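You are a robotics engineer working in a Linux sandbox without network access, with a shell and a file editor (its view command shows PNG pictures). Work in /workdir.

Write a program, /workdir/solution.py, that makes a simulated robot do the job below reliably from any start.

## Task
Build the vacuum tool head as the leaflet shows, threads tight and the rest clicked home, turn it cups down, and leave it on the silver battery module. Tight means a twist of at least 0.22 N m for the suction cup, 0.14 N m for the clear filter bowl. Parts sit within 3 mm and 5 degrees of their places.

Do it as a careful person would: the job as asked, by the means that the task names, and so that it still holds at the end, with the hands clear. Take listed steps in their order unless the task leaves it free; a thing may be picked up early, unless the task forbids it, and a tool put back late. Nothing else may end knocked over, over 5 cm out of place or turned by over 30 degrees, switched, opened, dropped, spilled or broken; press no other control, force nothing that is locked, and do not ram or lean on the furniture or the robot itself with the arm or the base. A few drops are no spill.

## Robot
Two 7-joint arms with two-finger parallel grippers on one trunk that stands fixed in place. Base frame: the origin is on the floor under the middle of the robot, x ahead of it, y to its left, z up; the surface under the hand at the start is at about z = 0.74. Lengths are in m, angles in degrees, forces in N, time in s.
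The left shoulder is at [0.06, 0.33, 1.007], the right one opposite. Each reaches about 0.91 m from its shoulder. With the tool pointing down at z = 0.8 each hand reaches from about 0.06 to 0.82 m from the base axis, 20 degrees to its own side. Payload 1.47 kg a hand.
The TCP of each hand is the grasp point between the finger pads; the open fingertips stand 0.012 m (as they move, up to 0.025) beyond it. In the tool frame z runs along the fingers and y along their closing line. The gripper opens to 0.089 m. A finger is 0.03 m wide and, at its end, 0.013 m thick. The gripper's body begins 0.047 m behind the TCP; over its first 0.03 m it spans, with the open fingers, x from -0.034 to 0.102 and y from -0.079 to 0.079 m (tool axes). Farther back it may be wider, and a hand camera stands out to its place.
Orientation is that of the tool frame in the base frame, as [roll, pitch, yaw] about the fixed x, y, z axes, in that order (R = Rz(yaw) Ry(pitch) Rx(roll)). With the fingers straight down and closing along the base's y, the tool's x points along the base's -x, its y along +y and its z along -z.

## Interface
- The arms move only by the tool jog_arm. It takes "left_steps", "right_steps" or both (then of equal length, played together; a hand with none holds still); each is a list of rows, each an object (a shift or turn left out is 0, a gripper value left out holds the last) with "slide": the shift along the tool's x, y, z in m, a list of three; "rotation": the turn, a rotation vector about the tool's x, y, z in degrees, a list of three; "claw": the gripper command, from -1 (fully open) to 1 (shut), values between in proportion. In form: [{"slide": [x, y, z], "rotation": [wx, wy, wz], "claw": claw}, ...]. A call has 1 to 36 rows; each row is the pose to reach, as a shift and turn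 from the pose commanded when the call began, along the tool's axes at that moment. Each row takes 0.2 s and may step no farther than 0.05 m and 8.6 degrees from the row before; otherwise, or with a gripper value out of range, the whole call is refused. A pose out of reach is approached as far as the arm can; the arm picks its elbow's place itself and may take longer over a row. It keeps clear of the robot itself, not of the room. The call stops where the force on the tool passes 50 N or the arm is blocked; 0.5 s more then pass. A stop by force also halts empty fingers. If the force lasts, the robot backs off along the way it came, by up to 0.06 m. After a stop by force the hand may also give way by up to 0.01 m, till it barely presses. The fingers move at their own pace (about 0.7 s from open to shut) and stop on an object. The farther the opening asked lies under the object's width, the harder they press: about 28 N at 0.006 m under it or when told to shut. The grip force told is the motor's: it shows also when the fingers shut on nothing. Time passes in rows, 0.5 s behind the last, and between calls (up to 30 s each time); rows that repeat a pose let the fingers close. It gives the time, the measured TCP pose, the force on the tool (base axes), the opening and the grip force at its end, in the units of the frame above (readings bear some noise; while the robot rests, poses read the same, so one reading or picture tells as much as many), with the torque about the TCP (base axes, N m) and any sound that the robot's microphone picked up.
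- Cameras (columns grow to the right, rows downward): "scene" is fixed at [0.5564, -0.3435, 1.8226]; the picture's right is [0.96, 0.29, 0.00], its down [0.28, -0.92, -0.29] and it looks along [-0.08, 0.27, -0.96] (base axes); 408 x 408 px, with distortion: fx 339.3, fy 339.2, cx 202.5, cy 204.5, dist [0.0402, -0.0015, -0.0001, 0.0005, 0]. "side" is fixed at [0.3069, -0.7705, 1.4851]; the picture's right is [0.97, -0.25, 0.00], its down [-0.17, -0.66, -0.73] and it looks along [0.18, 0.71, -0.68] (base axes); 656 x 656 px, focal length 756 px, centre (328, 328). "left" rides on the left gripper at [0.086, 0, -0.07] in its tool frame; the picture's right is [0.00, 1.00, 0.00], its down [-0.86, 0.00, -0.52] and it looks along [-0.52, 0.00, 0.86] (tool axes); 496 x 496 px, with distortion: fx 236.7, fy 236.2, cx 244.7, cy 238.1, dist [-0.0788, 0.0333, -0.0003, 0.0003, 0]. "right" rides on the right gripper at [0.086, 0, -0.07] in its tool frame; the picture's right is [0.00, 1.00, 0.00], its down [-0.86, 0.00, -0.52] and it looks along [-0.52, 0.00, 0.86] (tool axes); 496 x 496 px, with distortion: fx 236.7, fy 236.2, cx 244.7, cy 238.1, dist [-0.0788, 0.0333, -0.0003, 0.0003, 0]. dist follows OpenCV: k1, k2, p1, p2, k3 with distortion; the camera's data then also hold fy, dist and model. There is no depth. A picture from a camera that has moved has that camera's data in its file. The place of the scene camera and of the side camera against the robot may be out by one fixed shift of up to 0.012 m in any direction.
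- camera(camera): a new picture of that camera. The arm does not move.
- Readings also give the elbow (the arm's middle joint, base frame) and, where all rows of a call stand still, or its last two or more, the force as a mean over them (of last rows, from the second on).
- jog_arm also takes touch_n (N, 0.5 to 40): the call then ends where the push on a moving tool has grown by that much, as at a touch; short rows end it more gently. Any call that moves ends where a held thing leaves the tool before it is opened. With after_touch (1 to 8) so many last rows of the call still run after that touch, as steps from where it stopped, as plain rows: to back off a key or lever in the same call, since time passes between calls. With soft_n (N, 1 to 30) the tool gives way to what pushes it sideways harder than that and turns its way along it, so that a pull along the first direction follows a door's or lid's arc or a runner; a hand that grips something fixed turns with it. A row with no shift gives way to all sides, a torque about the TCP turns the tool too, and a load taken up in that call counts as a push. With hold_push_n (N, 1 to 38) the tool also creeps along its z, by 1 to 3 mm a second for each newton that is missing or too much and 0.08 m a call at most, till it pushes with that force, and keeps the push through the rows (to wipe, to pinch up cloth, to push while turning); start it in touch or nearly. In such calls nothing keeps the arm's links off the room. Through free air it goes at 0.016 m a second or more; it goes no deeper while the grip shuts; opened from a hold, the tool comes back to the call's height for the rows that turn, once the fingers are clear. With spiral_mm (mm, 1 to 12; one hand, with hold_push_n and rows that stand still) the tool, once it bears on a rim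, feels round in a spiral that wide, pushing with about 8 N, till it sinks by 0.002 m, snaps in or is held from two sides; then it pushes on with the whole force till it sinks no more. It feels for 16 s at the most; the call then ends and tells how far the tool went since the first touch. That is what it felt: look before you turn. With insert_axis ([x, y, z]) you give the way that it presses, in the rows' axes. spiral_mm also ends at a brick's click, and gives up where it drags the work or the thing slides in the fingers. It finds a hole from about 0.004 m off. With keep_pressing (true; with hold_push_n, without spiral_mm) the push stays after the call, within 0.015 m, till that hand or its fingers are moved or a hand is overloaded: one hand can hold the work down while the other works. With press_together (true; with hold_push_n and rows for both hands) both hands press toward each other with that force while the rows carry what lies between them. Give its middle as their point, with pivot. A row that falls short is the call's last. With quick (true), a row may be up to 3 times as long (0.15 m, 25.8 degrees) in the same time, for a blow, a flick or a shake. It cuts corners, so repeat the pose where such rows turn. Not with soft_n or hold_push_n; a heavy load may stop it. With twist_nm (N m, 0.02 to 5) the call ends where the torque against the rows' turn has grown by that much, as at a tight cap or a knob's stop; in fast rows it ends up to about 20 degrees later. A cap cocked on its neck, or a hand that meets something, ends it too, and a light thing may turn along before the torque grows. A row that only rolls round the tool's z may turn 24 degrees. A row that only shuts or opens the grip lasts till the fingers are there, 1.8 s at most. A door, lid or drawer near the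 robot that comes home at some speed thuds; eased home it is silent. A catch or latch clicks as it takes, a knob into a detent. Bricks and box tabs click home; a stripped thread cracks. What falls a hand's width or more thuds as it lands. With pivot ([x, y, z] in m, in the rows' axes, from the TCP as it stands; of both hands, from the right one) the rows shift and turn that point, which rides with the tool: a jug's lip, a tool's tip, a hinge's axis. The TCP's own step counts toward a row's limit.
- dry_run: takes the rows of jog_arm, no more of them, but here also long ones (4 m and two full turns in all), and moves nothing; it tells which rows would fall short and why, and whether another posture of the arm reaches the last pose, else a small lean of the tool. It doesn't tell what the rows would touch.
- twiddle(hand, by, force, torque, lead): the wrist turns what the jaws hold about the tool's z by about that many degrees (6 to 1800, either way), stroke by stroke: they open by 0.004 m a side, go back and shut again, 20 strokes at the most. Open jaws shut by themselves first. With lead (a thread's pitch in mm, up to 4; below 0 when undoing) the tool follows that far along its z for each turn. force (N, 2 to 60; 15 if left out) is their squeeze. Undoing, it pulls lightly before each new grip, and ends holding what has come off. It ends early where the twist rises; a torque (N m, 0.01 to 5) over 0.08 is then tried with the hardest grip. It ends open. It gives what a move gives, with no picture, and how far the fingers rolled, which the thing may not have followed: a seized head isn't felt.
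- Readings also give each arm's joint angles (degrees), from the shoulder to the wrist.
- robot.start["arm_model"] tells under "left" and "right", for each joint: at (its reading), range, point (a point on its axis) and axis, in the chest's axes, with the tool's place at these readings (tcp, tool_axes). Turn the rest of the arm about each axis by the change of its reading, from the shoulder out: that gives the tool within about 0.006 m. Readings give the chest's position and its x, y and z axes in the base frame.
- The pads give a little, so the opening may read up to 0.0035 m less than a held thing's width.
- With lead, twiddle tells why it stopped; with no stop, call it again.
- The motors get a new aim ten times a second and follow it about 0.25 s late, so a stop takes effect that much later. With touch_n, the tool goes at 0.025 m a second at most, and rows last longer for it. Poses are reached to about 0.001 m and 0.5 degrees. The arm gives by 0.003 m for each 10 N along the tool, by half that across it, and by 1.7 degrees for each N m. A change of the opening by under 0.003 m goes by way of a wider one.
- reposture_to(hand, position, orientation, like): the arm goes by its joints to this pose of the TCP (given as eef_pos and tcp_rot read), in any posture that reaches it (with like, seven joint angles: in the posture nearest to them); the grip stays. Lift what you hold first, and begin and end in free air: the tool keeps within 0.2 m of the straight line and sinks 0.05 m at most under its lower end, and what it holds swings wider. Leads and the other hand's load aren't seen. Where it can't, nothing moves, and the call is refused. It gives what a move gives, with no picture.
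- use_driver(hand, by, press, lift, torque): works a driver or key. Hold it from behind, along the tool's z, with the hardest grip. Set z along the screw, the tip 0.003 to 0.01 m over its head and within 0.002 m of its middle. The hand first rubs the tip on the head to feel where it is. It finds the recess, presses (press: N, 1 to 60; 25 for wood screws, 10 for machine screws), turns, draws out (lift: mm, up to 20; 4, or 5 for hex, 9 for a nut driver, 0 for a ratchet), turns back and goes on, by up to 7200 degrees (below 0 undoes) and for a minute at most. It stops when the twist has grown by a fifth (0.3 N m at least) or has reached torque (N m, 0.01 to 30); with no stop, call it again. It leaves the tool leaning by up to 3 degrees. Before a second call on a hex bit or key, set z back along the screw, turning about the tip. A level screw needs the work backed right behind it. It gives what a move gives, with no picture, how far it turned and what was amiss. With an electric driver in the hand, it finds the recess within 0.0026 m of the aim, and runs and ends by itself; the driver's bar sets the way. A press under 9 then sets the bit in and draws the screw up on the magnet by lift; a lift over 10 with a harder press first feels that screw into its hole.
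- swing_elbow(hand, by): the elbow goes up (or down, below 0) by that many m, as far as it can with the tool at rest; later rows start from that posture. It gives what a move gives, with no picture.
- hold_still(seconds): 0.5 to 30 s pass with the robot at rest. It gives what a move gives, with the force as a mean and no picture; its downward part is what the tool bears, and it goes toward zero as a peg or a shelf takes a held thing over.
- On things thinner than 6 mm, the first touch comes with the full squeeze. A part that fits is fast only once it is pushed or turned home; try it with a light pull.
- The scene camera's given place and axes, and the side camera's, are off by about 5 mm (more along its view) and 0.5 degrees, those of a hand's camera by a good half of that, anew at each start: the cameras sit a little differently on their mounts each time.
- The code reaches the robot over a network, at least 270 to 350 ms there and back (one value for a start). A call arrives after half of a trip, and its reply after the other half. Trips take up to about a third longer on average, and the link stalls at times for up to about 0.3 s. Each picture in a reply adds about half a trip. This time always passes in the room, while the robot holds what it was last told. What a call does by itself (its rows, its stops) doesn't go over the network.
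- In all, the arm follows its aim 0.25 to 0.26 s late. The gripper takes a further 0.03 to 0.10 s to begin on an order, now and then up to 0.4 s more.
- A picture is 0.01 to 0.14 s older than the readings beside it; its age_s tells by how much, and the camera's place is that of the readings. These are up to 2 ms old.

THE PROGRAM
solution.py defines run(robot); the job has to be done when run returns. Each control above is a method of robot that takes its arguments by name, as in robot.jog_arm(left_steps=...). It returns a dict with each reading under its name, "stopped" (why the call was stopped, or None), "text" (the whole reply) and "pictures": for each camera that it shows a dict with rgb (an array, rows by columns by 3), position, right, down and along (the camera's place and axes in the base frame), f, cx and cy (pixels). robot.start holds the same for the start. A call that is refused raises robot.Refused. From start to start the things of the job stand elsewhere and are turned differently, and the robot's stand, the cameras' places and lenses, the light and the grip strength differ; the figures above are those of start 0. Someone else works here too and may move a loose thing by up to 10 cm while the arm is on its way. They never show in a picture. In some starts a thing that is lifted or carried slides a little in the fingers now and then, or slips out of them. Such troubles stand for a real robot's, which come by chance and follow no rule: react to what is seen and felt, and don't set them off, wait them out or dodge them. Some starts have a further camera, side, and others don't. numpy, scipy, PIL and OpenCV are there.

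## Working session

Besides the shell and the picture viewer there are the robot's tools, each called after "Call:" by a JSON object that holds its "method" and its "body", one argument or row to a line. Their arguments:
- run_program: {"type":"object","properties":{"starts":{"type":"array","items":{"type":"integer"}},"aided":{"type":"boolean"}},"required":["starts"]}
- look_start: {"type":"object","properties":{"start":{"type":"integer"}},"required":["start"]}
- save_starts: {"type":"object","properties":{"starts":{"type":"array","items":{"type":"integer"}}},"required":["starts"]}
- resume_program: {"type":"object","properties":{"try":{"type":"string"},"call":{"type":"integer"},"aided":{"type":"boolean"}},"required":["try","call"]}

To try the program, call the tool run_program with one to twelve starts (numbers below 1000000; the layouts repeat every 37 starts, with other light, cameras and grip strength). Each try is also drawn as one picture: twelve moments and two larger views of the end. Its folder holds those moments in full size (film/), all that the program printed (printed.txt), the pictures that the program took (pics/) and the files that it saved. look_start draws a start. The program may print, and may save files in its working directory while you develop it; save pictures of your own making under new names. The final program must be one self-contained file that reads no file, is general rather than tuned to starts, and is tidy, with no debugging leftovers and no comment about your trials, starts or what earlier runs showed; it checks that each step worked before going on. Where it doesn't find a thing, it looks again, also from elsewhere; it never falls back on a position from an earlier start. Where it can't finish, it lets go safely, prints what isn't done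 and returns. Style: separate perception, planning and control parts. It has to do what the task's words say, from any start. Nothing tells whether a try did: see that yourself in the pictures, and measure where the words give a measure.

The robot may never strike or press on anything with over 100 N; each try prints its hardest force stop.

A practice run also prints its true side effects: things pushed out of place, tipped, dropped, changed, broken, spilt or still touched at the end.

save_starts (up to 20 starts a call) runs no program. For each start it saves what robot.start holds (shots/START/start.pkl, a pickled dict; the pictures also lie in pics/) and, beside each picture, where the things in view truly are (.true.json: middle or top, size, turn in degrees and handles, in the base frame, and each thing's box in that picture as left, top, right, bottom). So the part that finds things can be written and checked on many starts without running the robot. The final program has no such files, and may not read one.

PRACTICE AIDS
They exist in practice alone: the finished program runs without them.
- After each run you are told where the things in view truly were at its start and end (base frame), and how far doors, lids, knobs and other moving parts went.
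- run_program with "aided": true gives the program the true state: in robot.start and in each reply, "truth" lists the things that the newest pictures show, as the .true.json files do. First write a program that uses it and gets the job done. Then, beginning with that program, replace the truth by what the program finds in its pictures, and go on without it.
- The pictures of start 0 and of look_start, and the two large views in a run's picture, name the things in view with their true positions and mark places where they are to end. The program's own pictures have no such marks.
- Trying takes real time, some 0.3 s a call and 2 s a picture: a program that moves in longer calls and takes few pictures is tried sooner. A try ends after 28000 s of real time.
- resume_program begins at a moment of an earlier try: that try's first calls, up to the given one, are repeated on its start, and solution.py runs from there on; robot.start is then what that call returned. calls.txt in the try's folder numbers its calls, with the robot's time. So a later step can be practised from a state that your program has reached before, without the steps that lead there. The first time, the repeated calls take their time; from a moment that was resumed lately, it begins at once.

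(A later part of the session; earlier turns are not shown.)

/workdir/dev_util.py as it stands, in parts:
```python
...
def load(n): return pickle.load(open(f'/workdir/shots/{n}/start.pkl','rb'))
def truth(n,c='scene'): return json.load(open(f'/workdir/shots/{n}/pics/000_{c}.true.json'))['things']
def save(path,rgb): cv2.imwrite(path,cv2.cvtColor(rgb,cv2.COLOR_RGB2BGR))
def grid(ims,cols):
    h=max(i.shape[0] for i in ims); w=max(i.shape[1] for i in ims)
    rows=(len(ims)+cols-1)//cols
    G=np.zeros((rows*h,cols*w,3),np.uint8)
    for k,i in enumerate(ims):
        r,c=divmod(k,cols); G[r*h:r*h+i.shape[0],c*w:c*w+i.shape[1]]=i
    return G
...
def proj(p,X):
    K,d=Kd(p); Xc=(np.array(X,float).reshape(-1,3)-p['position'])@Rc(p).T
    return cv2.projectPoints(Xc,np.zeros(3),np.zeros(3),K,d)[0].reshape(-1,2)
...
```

View /workdir/v/a.png

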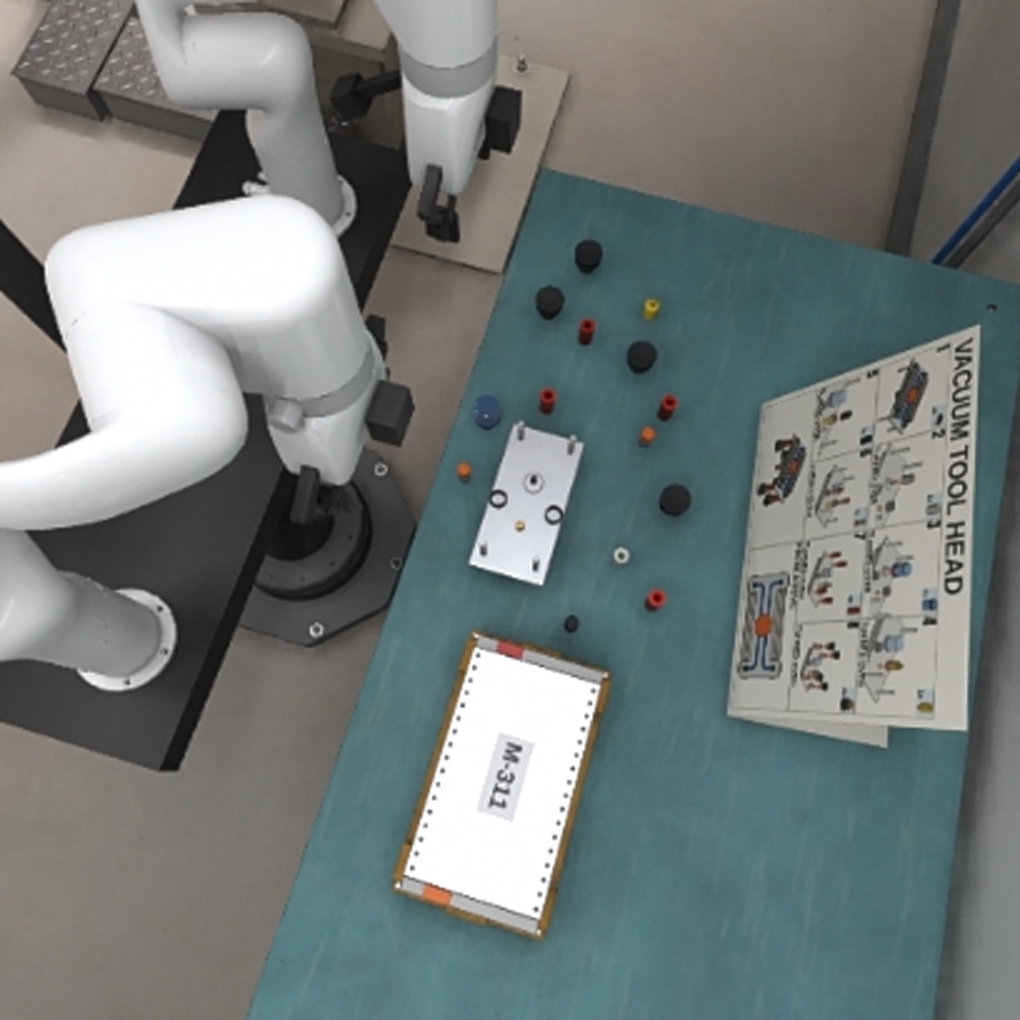

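```bash
cd /workdir; cat > lib0.py <<'E'
import numpy as np, cv2, pickle
from scipy.spatial.transform import Rotation as Rot
def tool_down(yaw):
    """fingers down; yaw=0: tool x along base -x"""
    return Rot.from_euler('z',yaw,degrees=True).as_matrix()@np.diag([-1.,1,-1])
class Arm:
    def __init__(s,robot,name,st):
        s.r=robot; s.n=name; s.st=st
    @property
    def last(s): return s.st['last']
    @property
    def p(s): return np.array(s.last[s.n+'_eef_pos'])
    @property
    def R(s): return Rot.from_euler('xyz',s.last[s.n+'_tcp_rot'],degrees=True).as_matrix()
    def rows(s,p,R,step=0.045,turn=8):
        d=s.R.T@(np.array(p)-s.p); w=Rot.from_matrix(s.R.T@R).as_rotvec(degrees=True)
        n=max(1,int(np.ceil(max(np.linalg.norm(d)/step,np.linalg.norm(w)/turn))))
        return [dict(slide=(d*k/n).tolist(),rotation=(w*k/n).tolist()) for k in range(1,n+1)]
    def jog(s,rows,**kw):
        r=s.r.jog_arm(**{s.n+'_steps':rows},**kw); s.st['last']=r
        return r
    def go(s,p,R=None,claw=None,step=0.045,**kw):
        R=s.R if R is None else R
        while True:
            rows=s.rows(p,R,step)
            if claw is not None:
                for x in rows: x['claw']=claw
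            r=s.jog(rows[:36],**kw)
            if len(rows)<=36 or r['stopped']: return r
    def claw(s,c,n=1): return s.jog([dict(claw=c)]*n)
def show(r,tag=''):
    print('---',tag); print(r['text'])
def snap(robot,cam,name):
    r=robot.camera(camera=cam); p=r['pictures'][cam]
    pickle.dump(r,open(name+'.pkl','wb'))
    return r
E
cat lib0.py > solution.py; cat >> solution.py <<'E'
def cam_pose(pos,along,up):
    """tool pose putting the camera at pos looking along; picture 'down' as near to up as can be"""
    a=np.array(along,float); a/=np.linalg.norm(a); d=np.array(up,float); d-=a*(a@d); d/=np.linalg.norm(d); r=np.cross(d,a)
    C=np.array([[0,1,0],[-0.8564,0,-0.5163],[-0.5163,0,0.8564]])
    R=np.array([r,d,a]).T@C
    return np.array(pos)-R@np.array([0.086,0,-0.07]),R
def run(robot):
    st={'last':robot.start}; L=Arm(robot,'left',st); Rr=Arm(robot,'right',st)
    r=L.go([0.36,0.4,1.15]); show(r,'left away'); print(r.keys(), list(r['pictures']))
    BL=np.array([0.762,0.221,0.745]); BR=np.array([0.805,-0.197,0.745]); TL=np.array([0.908,0.244,1.004])
    u=BR-BL; v=TL-BL; n=np.cross(u,v); n/=np.linalg.norm(n)
    k=0
    for (a,b,d) in [(0.5,0.55,0.28),(0.875,0.75,0.15),(0.625,0.75,0.15),(0.375,0.75,0.15),(0.125,0.75,0.15),(0.125,0.45,0.15),(0.375,0.45,0.15),(0.625,0.45,0.15),(0.875,0.45,0.15),(0.75,0.3,0.17),(0.25,0.3,0.17)]:
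        p,R=cam_pose(BL+a*u+b*v+n*d,-n,v)
        r=Rr.go(p,R); print(k,p,Rr.p,r['stopped']); snap(robot,'right',f'leaf{k}'); k+=1
    Rr.go([0.49,-0.02,1.0],tool_down(0))
    for k,(yaw,el,d) in enumerate([(0,59,0.25),(0,90,0.2),(0,59,0.19),(45,59,0.2),(90,59,0.22),(-45,59,0.2)]):
        al=np.array([np.cos(np.radians(yaw))*np.cos(np.radians(el)),np.sin(np.radians(yaw))*np.cos(np.radians(el)),-np.sin(np.radians(el))])
        p,R=cam_pose(np.array([0.49,-0.02,0.79])-al*d,al,[np.cos(np.radians(yaw)),np.sin(np.radians(yaw)),0])
        r=Rr.go(p,R); print(k,p,Rr.p,r['stopped']); snap(robot,'right',f'frame{k}')
    show(r)
E
```

```text
(no output)
```

Call:
{"method": "run_program", "body": {
  "starts": [0],
  "aided": true
}}

```text
start 0: the program ran to its end; ended at 44 s after 36 calls; force stops 0; side effects: none; picture: runs/003_start0/film.png
truly, at the start (base frame, m): silver battery module top [0.56, -0.35, 0.837], turned -90.0 degrees; tool head frame middle [0.49, -0.02, 0.778], turned -90.0 degrees; red spacer middle [0.631, 0.162, 0.76], turned -143.0 degrees; red spacer middle [0.498, 0.241, 0.76], turned -104.0 degrees; red spacer middle [0.475, 0.125, 0.76], turned 179.0 degrees; red spacer middle [0.678, -0.097, 0.76], turned -131.0 degrees; white filter middle [0.623, -0.053, 0.752], turned 139.0 degrees; suction cup middle [0.437, 0.267, 0.758], turned -175.0 degrees; suction cup middle [0.579, 0.222, 0.758], turned -112.0 degrees; suction cup middle [0.67, 0.036, 0.758], turned -37.0 degrees; suction cup middle [0.469, 0.354, 0.758], turned -162.0 degrees; clear filter bowl middle [0.401, 0.088, 0.759], turned -24.0 degrees; yellow ejector middle [0.574, 0.307, 0.757], turned -49.0 degrees; black silencer middle [0.586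, -0.153, 0.752], turned -110.0 degrees; orange tipped sensor middle [0.615, 0.114, 0.758], turned -66.0 degrees; orange tipped sensor middle [0.399, -0.004, 0.758], turned 128.0 degrees
truly, at the end (base frame, m): silver battery module top [0.56, -0.35, 0.837], turned -90.0 degrees; tool head frame middle [0.49, -0.02, 0.778], turned -90.0 degrees; red spacer middle [0.631, 0.162, 0.76], turned -143.0 degrees; red spacer middle [0.498, 0.241, 0.76], turned -104.0 degrees; red spacer middle [0.475, 0.125, 0.76], turned 179.0 degrees; red spacer middle [0.678, -0.097, 0.76], turned -131.0 degrees; white filter middle [0.623, -0.053, 0.752], turned 139.0 degrees; suction cup middle [0.437, 0.267, 0.758], turned -175.0 degrees; suction cup middle [0.579, 0.222, 0.758], turned -112.0 degrees; suction cup middle [0.67, 0.036, 0.758], turned -37.0 degrees; suction cup middle [0.469, 0.354, 0.758], turned -162.0 degrees; clear filter bowl middle [0.401, 0.088, 0.759], turned -24.0 degrees; yellow ejector middle [0.574, 0.307, 0.757], turned -49.0 degrees; black silencer middle [0.586, -0.153, 0.752], turned -110.0 degrees; orange tipped sensor middle [0.615, 0.114, 0.758], turned -66.0 degrees; orange tipped sensor middle [0.399, -0.004, 0.758], turned 128.0 degrees
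-0.0001, -0.0001, 1.007]
chest axes: [[1.0, 0.0, 0.0], [0.0, 1.0, 0.0], [0.0, 0.0, 1.0]]
dict_keys(['stopped', 'text', 'clock', 'left_eef_pos', 'left_tcp_rot', 'left_wrist_force', 'left_wrist_torque', 'left_opening', 'left_grip_force', 'left_joint angles', 'left_elbow', 'right_eef_pos', 'right_tcp_rot', 'right_wrist_force', 'right_wrist_torque', 'right_opening', 'right_grip_force', 'right_joint angles', 'right_elbow', "left joints allow a turn about the tool's z of", 'chest position', 'chest axes', 'truth', 'pictures']) []
0 [0.73035387 0.01192615 1.00699155] [0.7291 0.0113 1.0058] None
1 [ 0.88803501 -0.12866568  0.99442925] [ 0.8311 -0.081   0.9973] None
2 [ 0.87728501 -0.02416568  0.99442925] [ 0.8306 -0.0789  0.9995] None
3 [0.86653501 0.08033432 0.99442925] [ 0.8302 -0.078   0.9993] None
4 [0.85578501 0.18483432 0.99442925] [ 0.8296 -0.0754  0.9981] None
5 [0.81198501 0.17793432 0.91672925] [ 0.8273 -0.0657  0.9947] None
6 [0.82273501 0.07343432 0.91672925] [ 0.825  -0.0581  0.9895] None
7 [ 0.83348501 -0.03106568  0.91672925] [ 0.8299 -0.0314  0.9155] None
8 [ 0.84423501 -0.13556568  0.91672925] [ 0.8461 -0.1352  0.9172] None
9 [ 0.79967445 -0.08854386  0.88778114] [ 0.8002 -0.0882  0.8891] None
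10 [0.77817445 0.12045614 0.88778114] [0.785  0.06   0.8875] None
0 [ 0.44713643 -0.02        0.93416536] [ 0.4468 -0.0201  0.9345] None
1 [ 0.5275094 -0.02       0.8856502] [ 0.5279 -0.0185  0.8859] None
2 [ 0.47803872 -0.02        0.88273532] [ 0.4787 -0.0221  0.8815] None
3 [ 0.47790023 -0.03209977  0.89130699] [ 0.4771 -0.0312  0.8917] None
4 [ 0.49       -0.04741243  0.90845034] [ 0.4863 -0.0429  0.9035] None
5 [ 0.47790023 -0.00790023  0.89130699] [ 0.4769 -0.0076  0.8905] None
--- 
clock: 43.8
left_eef_pos: [0.3608, 0.4001, 1.1496]
left_tcp_rot: [180.0, 0.0, -180.0]
left_wrist_force: [-0.5, 0.5, -1.1]
left_wrist_torque: [0.01, 0.03, -0.02]
left_opening: 0.0889
left_grip_force: 0.1
left_joint angles: [58.3, -47.6, -38.3, 112.3, -28.5, 106.3, -158.4]
left_elbow: [-0.0117, 0.5079, 1.235]
right_eef_pos: [0.4769, -0.0076, 0.8905]
right_tcp_rot: [-179.9, 0.3, 134.9]
right_wrist_force: [-0.4, -0.5, 0.5]
right_wrist_torque: [0.01, -0.01, 0.0]
right_opening: 0.0887
right_grip_force: 0.0
right_joint angles: [-21.7, 90.4, 109.2, 104.0, -85.8, 109.0, -52.1]
right_elbow: [0.3512, -0.3905, 1.0215]
right joints allow a turn about the tool's z of: [230.0, -120.0]
chest position: [-0.0001, -0.0001, 1.007]
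chest axes: [[1.0, 0.0, 0.0], [0.0, 1.0, 0.0], [0.0, 0.0, 1.0]]
```

```bash
cd /workdir; ls runs/003_start0 runs/003_start0/*/ | head -90; cat runs/003_start0/calls.txt | head -20; python3 -c "
from dev_util import *
import glob
d='runs/003_start0/'
fs=[glob.glob(d+f'**/leaf{k}.pkl',recursive=True)[0] for k in [0,1,6,7,8,9,10]]
save('v/a.png',grid([cv2.resize(pickle.load(open(f,'rb'))['pictures']['right']['rgb'][::-1,::-1][100:],None,fx=1.3,fy=1.3,interpolation=cv2.INTER_CUBIC) for f in fs],3))
fs=[glob.glob(d+f'**/frame{k}.pkl',recursive=True)[0] for k in range(6)]
save('v/b.png',grid([cv2.resize(pickle.load(open(f,'rb'))['pictures']['right']['rgb'][::-1,::-1][100:],None,fx=1.3,fy=1.3,interpolation=cv2.INTER_CUBIC) for f in fs],3))
"
```

```text
runs/003_start0:
calls.txt
film
film.png
frame0.pkl
frame1.pkl
frame2.pkl
frame3.pkl
frame4.pkl
frame5.pkl
leaf0.pkl
leaf1.pkl
leaf10.pkl
leaf2.pkl
leaf3.pkl
leaf4.pkl
leaf5.pkl
leaf6.pkl
leaf7.pkl
leaf8.pkl
leaf9.pkl
pics
printed.txt
solution.py

runs/003_start0/film/:
00_0s.png
01_6s.png
02_6s.png
03_11s.png
04_18s.png
05_24s.png
06_24s.png
07_30s.png
08_37s.png
09_44s.png
10_44s.png
11_44s.png

runs/003_start0/pics/:
000_left.json
000_left.png
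000_right.json
000_right.png
000_scene.json
000_scene.png
000_side.json
000_side.png
004_right.json
004_right.png
006_right.json
006_right.png
008_right.json
008_right.png
011_right.json
011_right.png
013_right.json
013_right.png
015_right.json
015_right.png
017_right.json
017_right.png
020_right.json
020_right.png
022_right.json
022_right.png
024_right.json
024_right.png
027_right.json
027_right.png
031_right.json
031_right.png
033_right.json
033_right.png
035_right.json
035_right.png
038_right.json
038_right.png
040_right.json
040_right.png
043_right.json
043_right.png
1 2.8 s jog_arm
2 5.7 s jog_arm
3 6.1 s camera
4 8.1 s jog_arm
5 8.4 s camera
6 9.6 s jog_arm
7 9.9 s camera
8 11.1 s jog_arm
9 11.4 s camera
10 12.6 s jog_arm
11 12.9 s camera
12 14.1 s jog_arm
13 14.4 s camera
14 15.7 s jog_arm
15 16.0 s camera
16 17.9 s jog_arm
17 18.2 s camera
18 19.9 s jog_arm
19 20.2 s camera
20 21.8 s jog_arm
```

View /workdir/v/a.png

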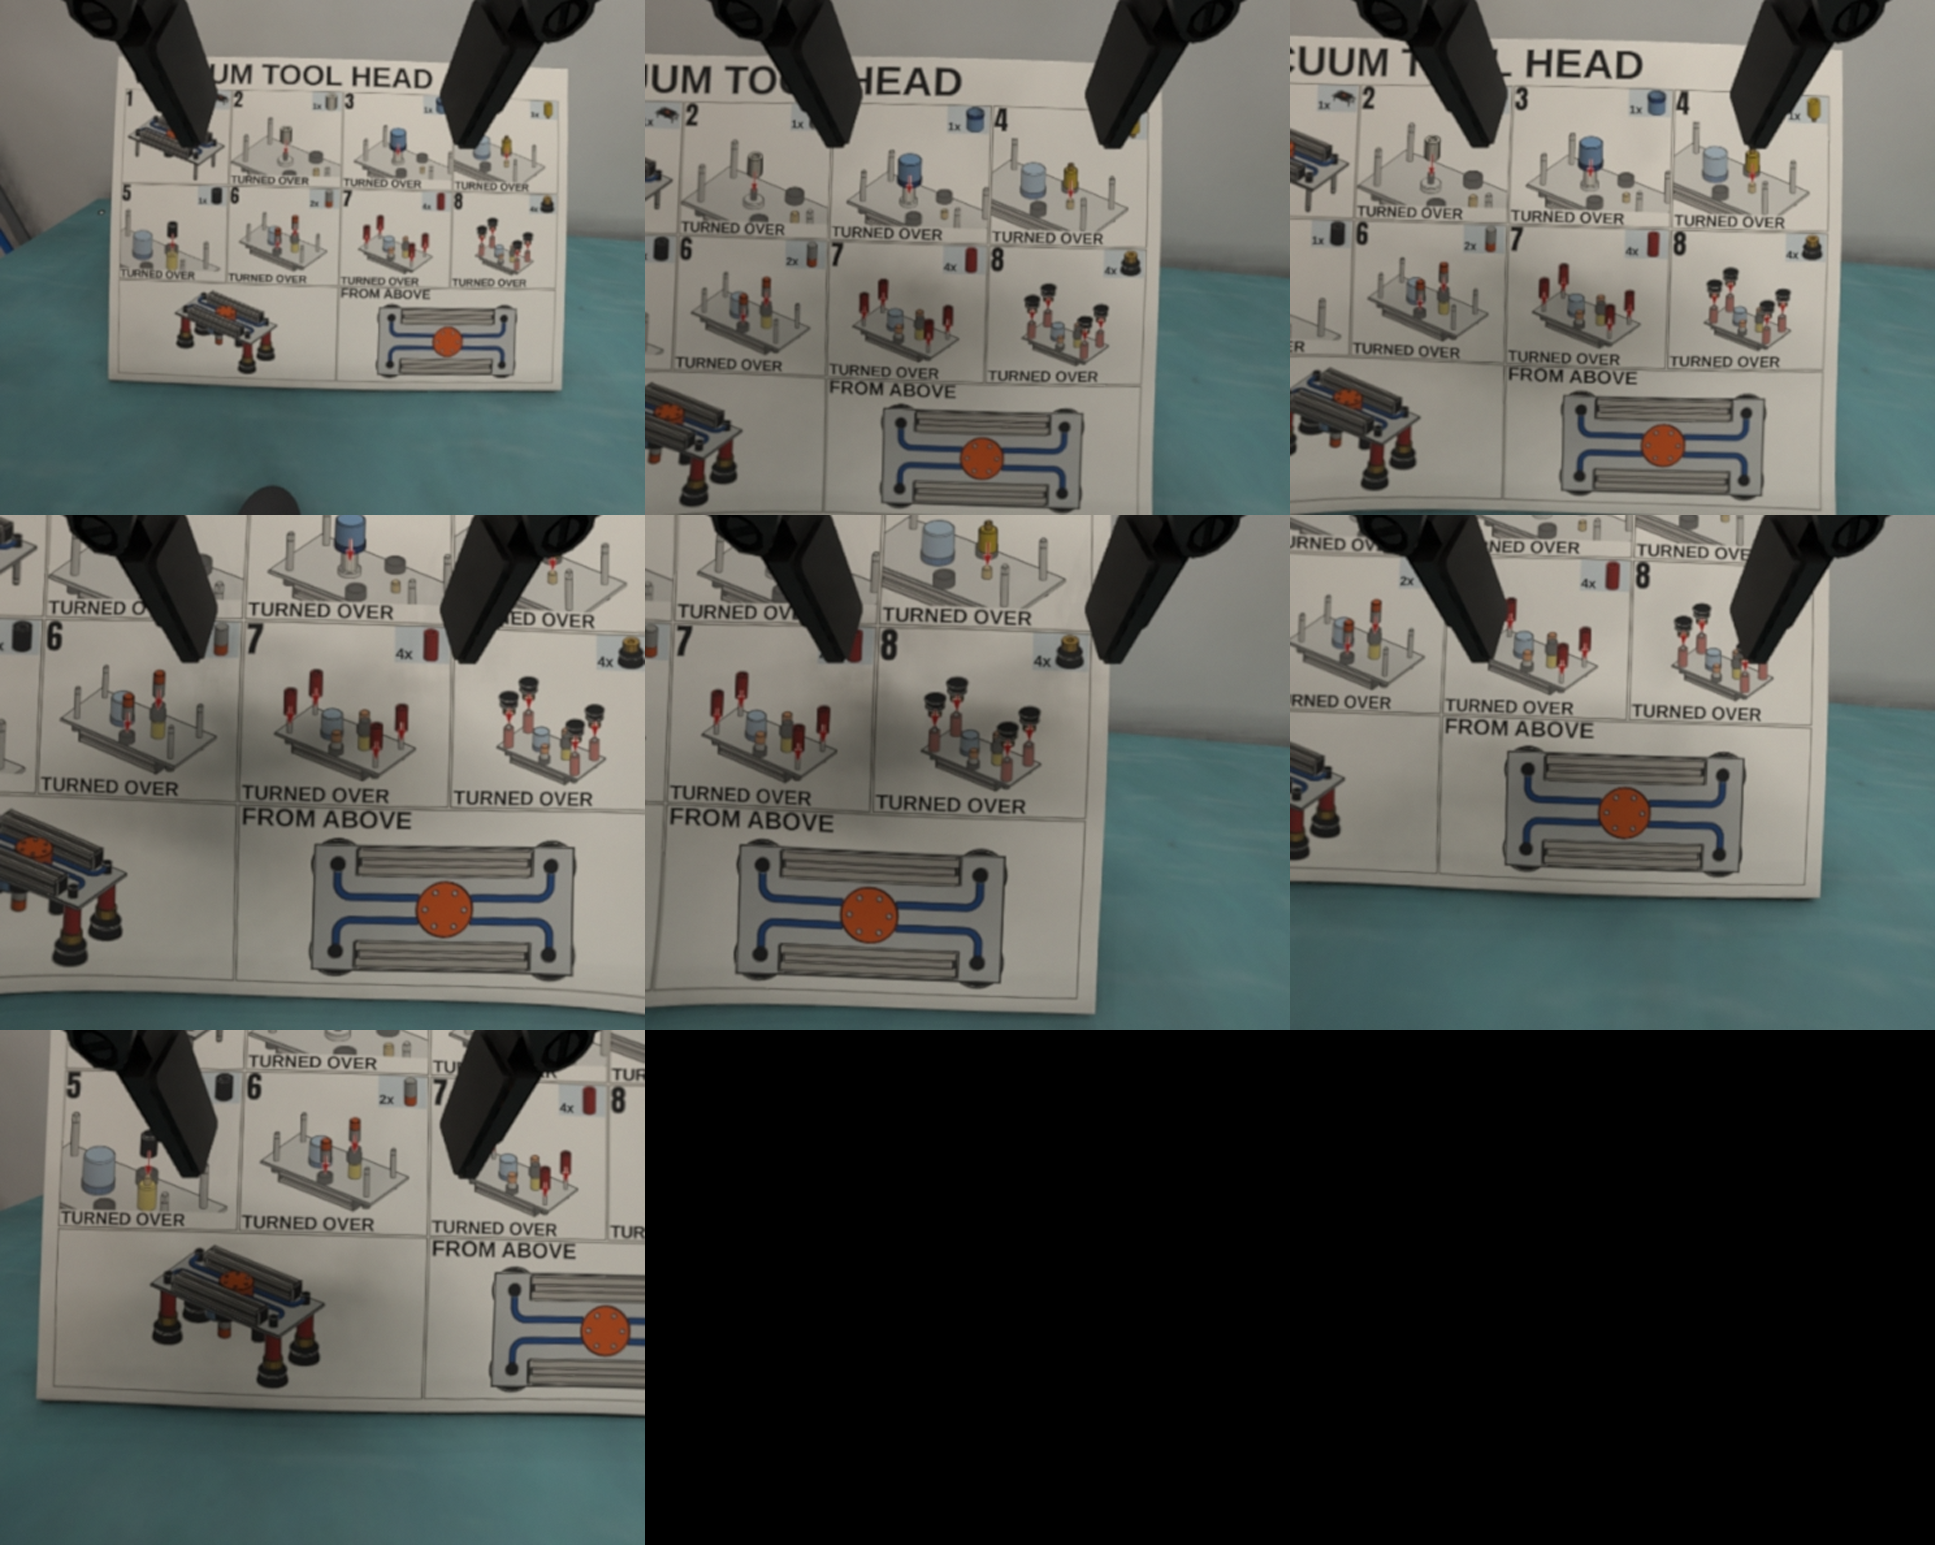

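View /workdir/v/b.png

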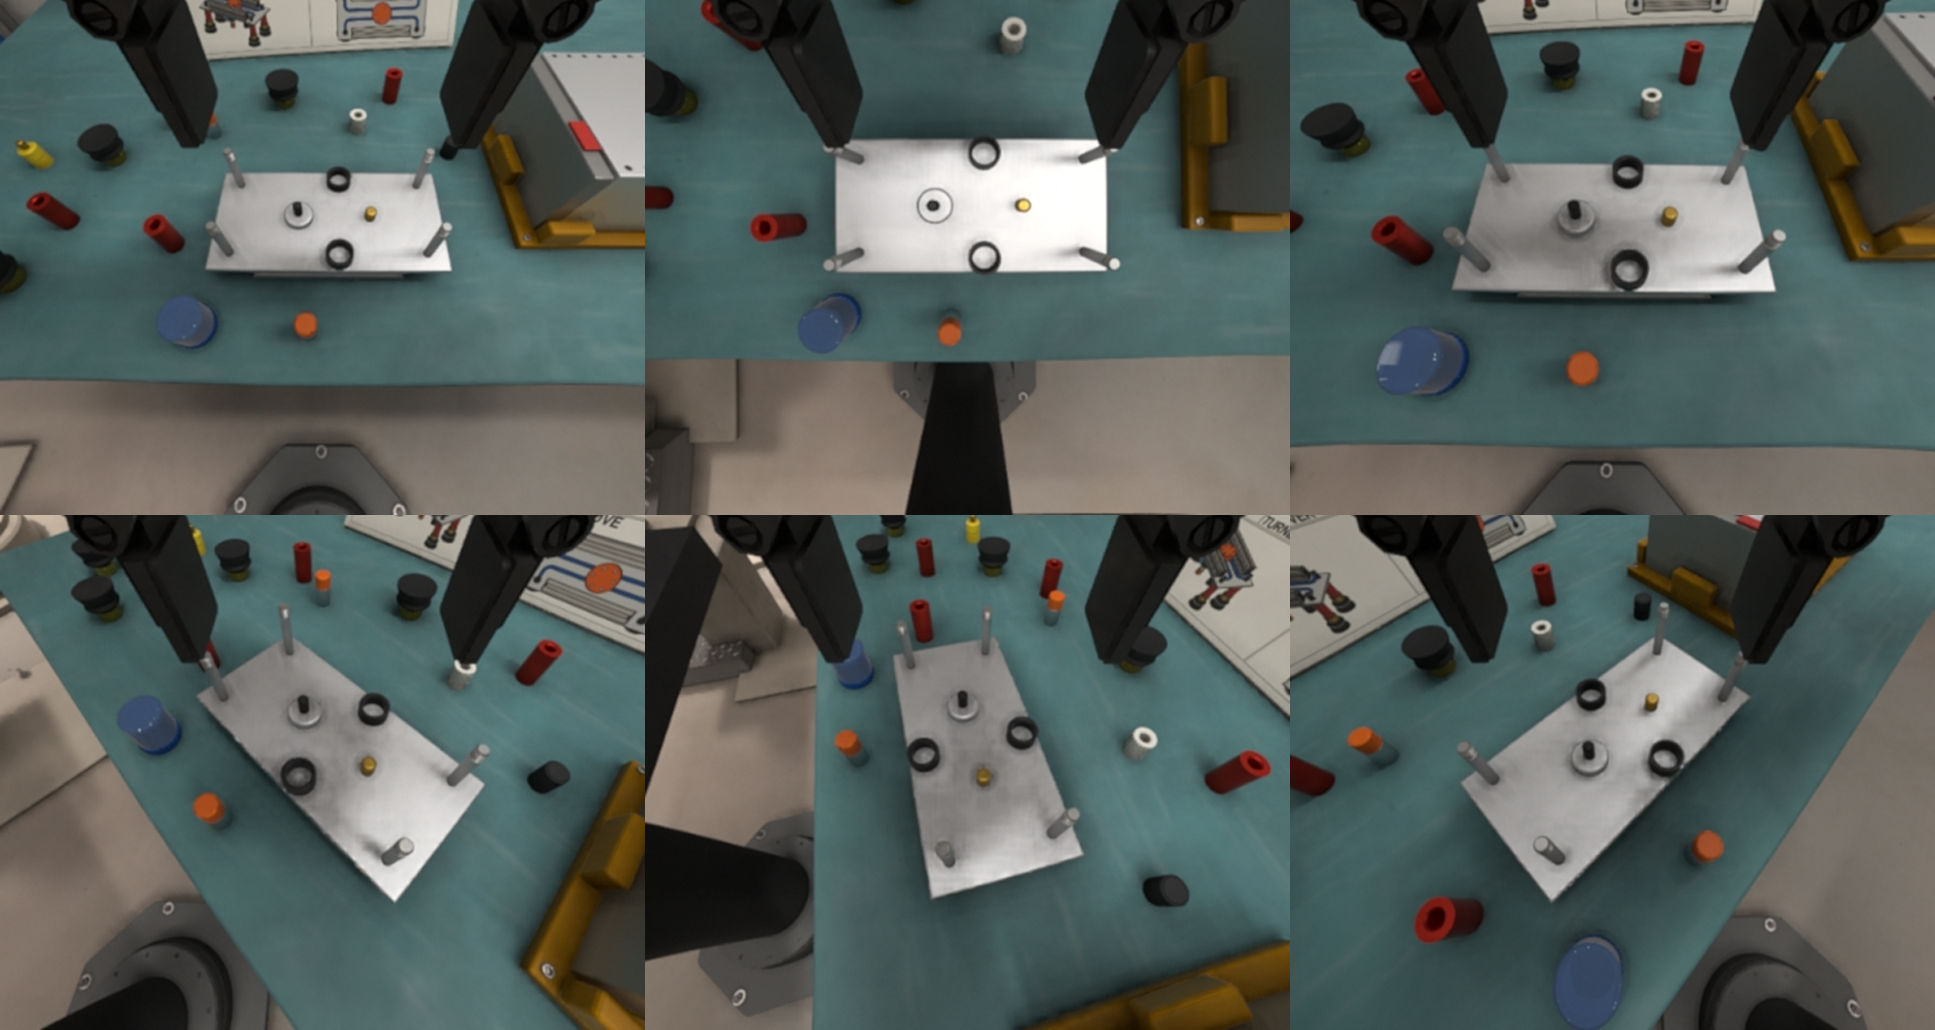

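```bash
cd /workdir
python3 -c "
from dev_util import *
S={'L':np.array([0.06,0.33]),'R':np.array([0.06,-0.33])}
for n in range(37):
    T=truth(n); f=[t for t in T if t['name']=='tool head frame'][0]; m=[t for t in T if 'module' in t['name']][0]
    c=np.array(f['centre'][:2]); a=np.radians(f['yaw']); u=np.array([np.cos(a),np.sin(a)]); v=np.array([-u[1],u[0]])
    st=[c+i*0.082*u+j*0.035*v for i in(-1,1) for j in(-1,1)]
    out=[];gaps=[]
    for t in T:
        if 'centre' not in t or t is f: continue
        p=np.array(t['centre'][:2]); dl,dr=[np.linalg.norm(p-S[k]) for k in 'LR']
        if dl>0.69: out.append('%s %.3f/%.3f'%(t['name'].split()[-1],dl,dr))
        q=np.abs([(p-c)@u,(p-c)@v])-[0.1,0.049]; g=np.linalg.norm(np.maximum(q,0))-t['size'][0]/2
        q=np.abs(p-m['top'][:2])-[0.075,0.14]; g2=np.linalg.norm(np.maximum(q,0))-t['size'][0]/2
        gaps.append((g,g2))
    print(n,'studs L %.3f R %.3f'%tuple(max(np.linalg.norm(s-S[k]) for s in st) for k in 'LR'),'gap frame/module',np.min(gaps,0).round(3),out)
"
```

```text
0 studs L 0.635 R 0.608 gap frame/module [0.024 0.048] ['spacer 0.751/0.660', 'silencer 0.714/0.555']
1 studs L 0.619 R 0.599 gap frame/module [0.029 0.085] ['spacer 0.743/0.937', 'cup 0.691/0.670', 'sensor 0.767/0.987']
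2 studs L 0.530 R 0.567 gap frame/module [0.031 0.029] []
3 studs L 0.644 R 0.655 gap frame/module [0.025 0.043] ['cup 0.741/0.700', 'bowl 0.739/0.783', 'sensor 0.727/0.855', 'sensor 0.759/0.657']
4 studs L 0.532 R 0.589 gap frame/module [0.024 0.109] ['ejector 0.706/0.761']
5 studs L 0.641 R 0.585 gap frame/module [0.027 0.056] ['spacer 0.697/0.544', 'cup 0.776/0.643', 'cup 0.712/0.763', 'cup 0.691/0.635']
6 studs L 0.620 R 0.759 gap frame/module [0.082 0.071] ['spacer 0.723/1.024', 'filter 0.759/0.808', 'ejector 0.717/0.780', 'sensor 0.732/0.714', 'sensor 0.715/0.897']
7 studs L 0.552 R 0.612 gap frame/module [0.027 0.056] ['filter 0.773/0.663']
8 studs L 0.504 R 0.708 gap frame/module [0.028 0.043] ['cup 0.709/0.793', 'sensor 0.708/0.737']
9 studs L 0.719 R 0.624 gap frame/module [0.027 0.049] ['spacer 0.804/0.750', 'cup 0.884/0.694', 'bowl 0.761/0.682', 'ejector 0.791/0.791', 'silencer 0.810/0.867', 'sensor 0.819/0.644']
10 studs L 0.601 R 0.453 gap frame/module [0.046 0.047] ['sensor 0.789/0.535']
11 studs L 0.594 R 0.647 gap frame/module [0.032 0.084] ['silencer 0.778/0.698']
12 studs L 0.584 R 0.628 gap frame/module [0.029 0.055] ['filter 0.731/0.939', 'ejector 0.787/0.716']
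13 studs L 0.554 R 0.539 gap frame/module [0.055 0.118] []
14 studs L 0.662 R 0.544 gap frame/module [0.021 0.082] ['spacer 0.691/0.934', 'cup 0.799/0.675', 'cup 0.695/0.697', 'ejector 0.735/0.787', 'sensor 0.692/0.745']
15 studs L 0.557 R 0.559 gap frame/module [0.03  0.051] ['bowl 0.770/0.756']
16 studs L 0.523 R 0.624 gap frame/module [0.028 0.033] ['silencer 0.693/0.912']
17 studs L 0.712 R 0.588 gap frame/module [0.039 0.102] ['spacer 0.727/0.727', 'cup 0.695/0.880', 'cup 0.812/0.878', 'cup 0.775/0.647', 'cup 0.808/0.733']
18 studs L 0.654 R 0.531 gap frame/module [0.03  0.072] ['spacer 0.690/0.507', 'cup 0.764/0.803', 'cup 0.808/0.747', 'bowl 0.740/0.640', 'sensor 0.768/0.593']
19 studs L 0.602 R 0.642 gap frame/module [0.033 0.032] ['silencer 0.793/0.660']
20 studs L 0.696 R 0.747 gap frame/module [0.035 0.048] ['spacer 0.719/1.033', 'cup 0.741/0.802', 'ejector 0.835/0.781', 'sensor 0.806/0.717', 'sensor 0.813/0.820']
21 studs L 0.581 R 0.647 gap frame/module [0.05  0.074] ['spacer 0.690/0.901', 'spacer 0.705/0.828', 'cup 0.710/0.876', 'bowl 0.761/0.815', 'sensor 0.865/0.761', 'sensor 0.746/0.674']
22 studs L 0.556 R 0.584 gap frame/module [0.064 0.061] ['spacer 0.784/0.687']
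23 studs L 0.586 R 0.717 gap frame/module [0.037 0.046] ['cup 0.729/1.048', 'sensor 0.731/0.723']
24 studs L 0.708 R 0.635 gap frame/module [0.018 0.178] ['spacer 0.737/0.684', 'filter 0.804/0.732', 'cup 0.732/0.886', 'ejector 0.756/0.805']
25 studs L 0.645 R 0.539 gap frame/module [0.049 0.061] ['spacer 0.695/0.860', 'filter 0.713/0.569', 'cup 0.737/0.779', 'ejector 0.831/0.708', 'sensor 0.738/0.724']
26 studs L 0.672 R 0.647 gap frame/module [0.018 0.096] ['spacer 0.739/0.784', 'cup 0.763/0.708', 'cup 0.782/0.928', 'ejector 0.760/0.759', 'sensor 0.881/0.751']
27 studs L 0.661 R 0.629 gap frame/module [0.038 0.082] ['filter 0.737/0.717', 'cup 0.713/0.873', 'ejector 0.832/0.700', 'sensor 0.764/0.644', 'sensor 0.742/0.771']
28 studs L 0.538 R 0.601 gap frame/module [0.043 0.05 ] ['spacer 0.740/0.737', 'cup 0.702/0.823', 'sensor 0.701/0.738']
29 studs L 0.581 R 0.640 gap frame/module [0.029 0.07 ] ['spacer 0.704/0.803', 'cup 0.822/0.734', 'bowl 0.775/0.789', 'sensor 0.712/0.633']
30 studs L 0.572 R 0.531 gap frame/module [0.029 0.037] ['filter 0.729/0.579', 'silencer 0.735/0.543']
31 studs L 0.618 R 0.639 gap frame/module [0.03  0.099] ['cup 0.759/0.824', 'sensor 0.731/0.751']
32 studs L 0.663 R 0.671 gap frame/module [0.026 0.042] ['cup 0.782/0.939', 'bowl 0.754/0.689', 'ejector 0.841/0.694', 'sensor 0.694/0.580']
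33 studs L 0.590 R 0.771 gap frame/module [0.031 0.042] ['cup 0.710/0.729', 'cup 0.805/0.875', 'ejector 0.779/0.729', 'sensor 0.794/0.920']
34 studs L 0.498 R 0.587 gap frame/module [0.02  0.125] ['bowl 0.708/0.687', 'sensor 0.721/0.655']
35 studs L 0.503 R 0.668 gap frame/module [0.049 0.044] ['sensor 0.711/0.775']
36 studs L 0.483 R 0.610 gap frame/module [0.019 0.061] []
```

```bash
cd /workdir; python3 -c "
from dev_util import *
def ortho(p,c,half,z,res):
    n=int(2*half/res); g=(np.arange(n)-n/2+.5)*res
    X=np.stack([c[0]-g[:,None]+0*g[None,:],c[1]-g[None,:]+0*g[:,None],np.full((n,n),z)],-1).reshape(-1,3)
    uv=proj(p,X).reshape(n,n,2).astype(np.float32)
    return cv2.remap(p['rgb'],uv[...,0],uv[...,1],cv2.INTER_CUBIC)
ims=[]
for n in range(37):
    s=load(n); f=[t for t in truth(n) if t['name']=='tool head frame'][0]
    im=ortho(s['pictures']['side'],f['centre'],0.13,0.766,0.0013); cv2.putText(im,'%d: %d'%(n,f['yaw']),(2,14),0,0.5,(255,255,0),1); ims.append(im)
save('v/a.png',grid(ims,8))
"
```

```text
(no output)
```

View /workdir/v/a.png

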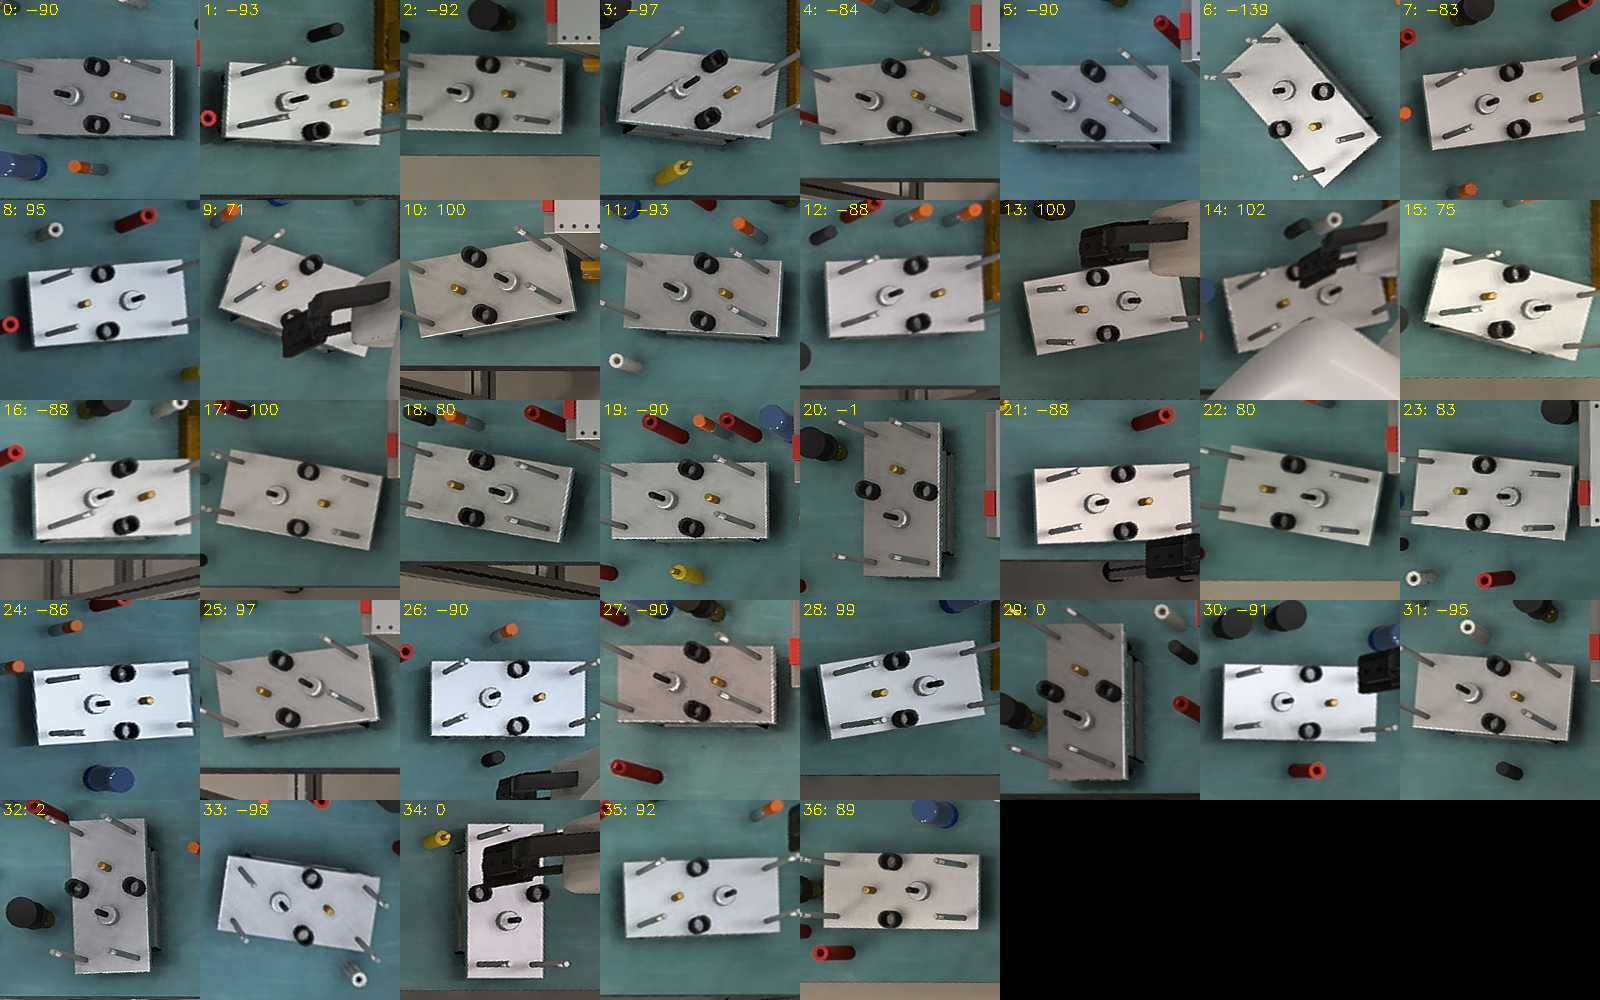

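```bash
cd /workdir; cat >> lib0.py <<'E'
class Kin:
    def __init__(s,m,chest):
        s.at=np.array(m['at']); s.rng=np.array(m['range']); s.pt=np.array(m['point'])+chest; s.ax=np.array(m['axis'],float)
        s.ax/=np.linalg.norm(s.ax,axis=1,keepdims=True); s.tcp=np.array(m['tcp'])+chest; s.R0=np.array(m['tool_axes']).T
    def fk(s,q):
        Rs=Rot.from_rotvec(s.ax*np.radians(q-s.at)[:,None]).as_matrix(); R=np.eye(3); t=np.zeros(3); P=[];A=[]
        for i in range(7):
            P.append(R@s.pt[i]+t); A.append(R@s.ax[i]); t=t+R@(s.pt[i]-Rs[i]@s.pt[i]); R=R@Rs[i]
        return R@s.tcp+t,R@s.R0,np.array(P),np.array(A)
    def ik(s,p,R,q0):
        q=np.array(q0,float)
        for it in range(80):
            x,Q,P,A=s.fk(q); e=np.r_[p-x,0.3*Rot.from_matrix(R@Q.T).as_rotvec()]
            J=np.r_[np.cross(A,x-P).T,0.3*A.T]; Ji=J.T@np.linalg.inv(J@J.T+1e-4*np.eye(6))
            n=np.zeros(7); n[2]=-np.radians(q[2])*0.5
            dq=Ji@e+(np.eye(7)-Ji@J)@n; dq*=min(1,0.4/np.abs(dq).max())
            q=np.clip(q+np.degrees(dq),s.rng[:,0]+2,s.rng[:,1]-2)
            if np.abs(dq).max()<1e-3:break
        return q,np.linalg.norm(e)
def pose(yaw,tilt=0):
    """tool x points to azimuth yaw; tilt>0 swings the fingers toward that azimuth"""
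    return Rot.from_euler('z',yaw,degrees=True).as_matrix()@Rot.from_euler('y',-tilt,degrees=True).as_matrix()@np.diag([1.,-1,-1])
E
python3 -c "
from dev_util import *; from lib0 import *
np.set_printoptions(precision=3,suppress=True)
s=load(0)
for h,sg in (('left',1),('right',-1)):
    K=Kin(s['arm_model'][h],np.array(s['chest position']))
    for n in (5,36):
        t=load(n); print(K.fk(np.array(t[h+'_joint angles']))[0],t[h+'_eef_pos'])
    x,Q,P,A=K.fk(np.zeros(7)); print(x,Q,P,A,sep='\n')
    for tilt in (0,10,20,30,40,50):
      out=[]
      for z in (0.775,0.85,0.92):
        for d in np.arange(0.6,1,0.005):
            q,e=K.ik(np.array([0.06+d,sg*0.33,z]),pose(0,tilt),[0,20,0,100,0,80,0])
            if e>0.001:break
            ql=q
        out.append((round(d-0.005,3),ql.round()))
      print(tilt,*out)
"
```

```text
[0.355 0.601 1.069] [0.355, 0.601, 1.0687]
[0.387 0.367 1.101] [0.3873, 0.3675, 1.1011]
[-0.041  0.33   1.889]
[[-1.  0.  0.]
 [-0. -1. -0.]
 [ 0. -0.  1.]]
[[ 0.06   0.33   1.007]
 [ 0.06   0.33   1.007]
 [ 0.06   0.33   1.3  ]
 [ 0.112  0.33   1.3  ]
 [ 0.035  0.33   1.642]
 [ 0.035  0.33   1.642]
 [-0.041  0.33   1.739]]
[[ 0.  0. -1.]
 [ 0.  1.  0.]
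 [-0.  0. -1.]
 [-0.  1.  0.]
 [-0. -0. -1.]
 [-0.  1.  0.]
 [-0.  0. -1.]]
0 (np.float64(0.725), array([-0., 78., -0., 23.,  0., 78., -0.])) (np.float64(0.715), array([-0., 66., -0., 34.,  0., 80., -0.])) (np.float64(0.705), array([-0., 66., -0., 23.,  0., 91., -0.]))
10 (np.float64(0.765), array([-0., 76., -0., 30.,  0., 64., -0.])) (np.float64(0.76), array([-0., 68., -0., 32.,  0., 69., -0.])) (np.float64(0.75), array([-0., 65., -0., 27.,  0., 78., -0.]))
20 (np.float64(0.805), array([-0., 82., -0., 23.,  0., 55., -0.])) (np.float64(0.8), array([-0., 70., -0., 33.,  0., 57., -0.])) (np.float64(0.79), array([-0., 63., -0., 35.,  0., 63., -0.]))
30 (np.float64(0.835), array([-0., 83., -0., 27.,  0., 41., -0.])) (np.float64(0.835), array([-0., 73., -0., 33.,  0., 44., -0.])) (np.float64(0.83), array([-0., 67., -0., 31.,  0., 51., -0.]))
40 (np.float64(0.855), array([-0., 81., -0., 35.,  0., 23., -0.])) (np.float64(0.865), array([-0., 80., -0., 26.,  0., 34., -0.])) (np.float64(0.86), array([-0., 69., -0., 34.,  0., 37., -0.]))
50 (np.float64(0.87), array([-0., 86.,  0., 34.,  0., 10., -0.])) (np.float64(0.885), array([-0., 85., -0., 23.,  0., 22., -0.])) (np.float64(0.885), array([-0., 75., -0., 30.,  0., 25., -0.]))
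[ 0.373 -0.119  1.156] [0.3731, -0.1187, 1.1556]
[ 0.458 -0.066  1.165] [0.458, -0.0665, 1.1651]
[-0.041 -0.33   1.889]
[[-1. -0. -0.]
 [ 0. -1.  0.]
 [-0.  0.  1.]]
[[ 0.06  -0.33   1.007]
 [ 0.06  -0.33   1.007]
 [ 0.06  -0.33   1.3  ]
 [ 0.112 -0.33   1.3  ]
 [ 0.035 -0.33   1.642]
 [ 0.035 -0.33   1.642]
 [-0.041 -0.33   1.739]]
[[ 0.  0.  1.]
 [-0.  1.  0.]
 [-0.  0.  1.]
 [-0.  1.  0.]
 [-0.  0.  1.]
 [ 0.  1. -0.]
 [-0.  0.  1.]]
0 (np.float64(0.725), array([ 0., 78., -0., 23.,  0., 78.,  0.])) (np.float64(0.715), array([ 0., 65., -0., 35.,  0., 80.,  0.])) (np.float64(0.705), array([ 0., 65., -0., 23.,  0., 91.,  0.]))
10 (np.float64(0.765), array([ 0., 76., -0., 30.,  0., 64.,  0.])) (np.float64(0.76), array([ 0., 68., -0., 33.,  0., 69.,  0.])) (np.float64(0.75), array([ 0., 65., -0., 27.,  0., 78.,  0.]))
20 (np.float64(0.805), array([ 0., 82., -0., 23.,  0., 55.,  0.])) (np.float64(0.8), array([ 0., 70., -0., 33.,  0., 57.,  0.])) (np.float64(0.79), array([ 0., 63., -0., 35.,  0., 62.,  0.]))
30 (np.float64(0.835), array([ 0., 82., -0., 27.,  0., 40.,  0.])) (np.float64(0.835), array([ 0., 73., -0., 33.,  0., 44.,  0.])) (np.float64(0.83), array([ 0., 67., -0., 31.,  0., 51.,  0.]))
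40 (np.float64(0.86), array([ 0., 88., -0., 23.,  0., 29.,  0.])) (np.float64(0.865), array([ 0., 79., -0., 27.,  0., 34.,  0.])) (np.float64(0.86), array([ 0., 69., -0., 35.,  0., 37.,  0.]))
50 (np.float64(0.87), array([ 0., 86., -0., 34.,  0., 10.,  0.])) (np.float64(0.885), array([ 0., 85., -0., 23.,  0., 22.,  0.])) (np.float64(0.885), array([ 0., 74., -0., 31.,  0., 25.,  0.]))
```

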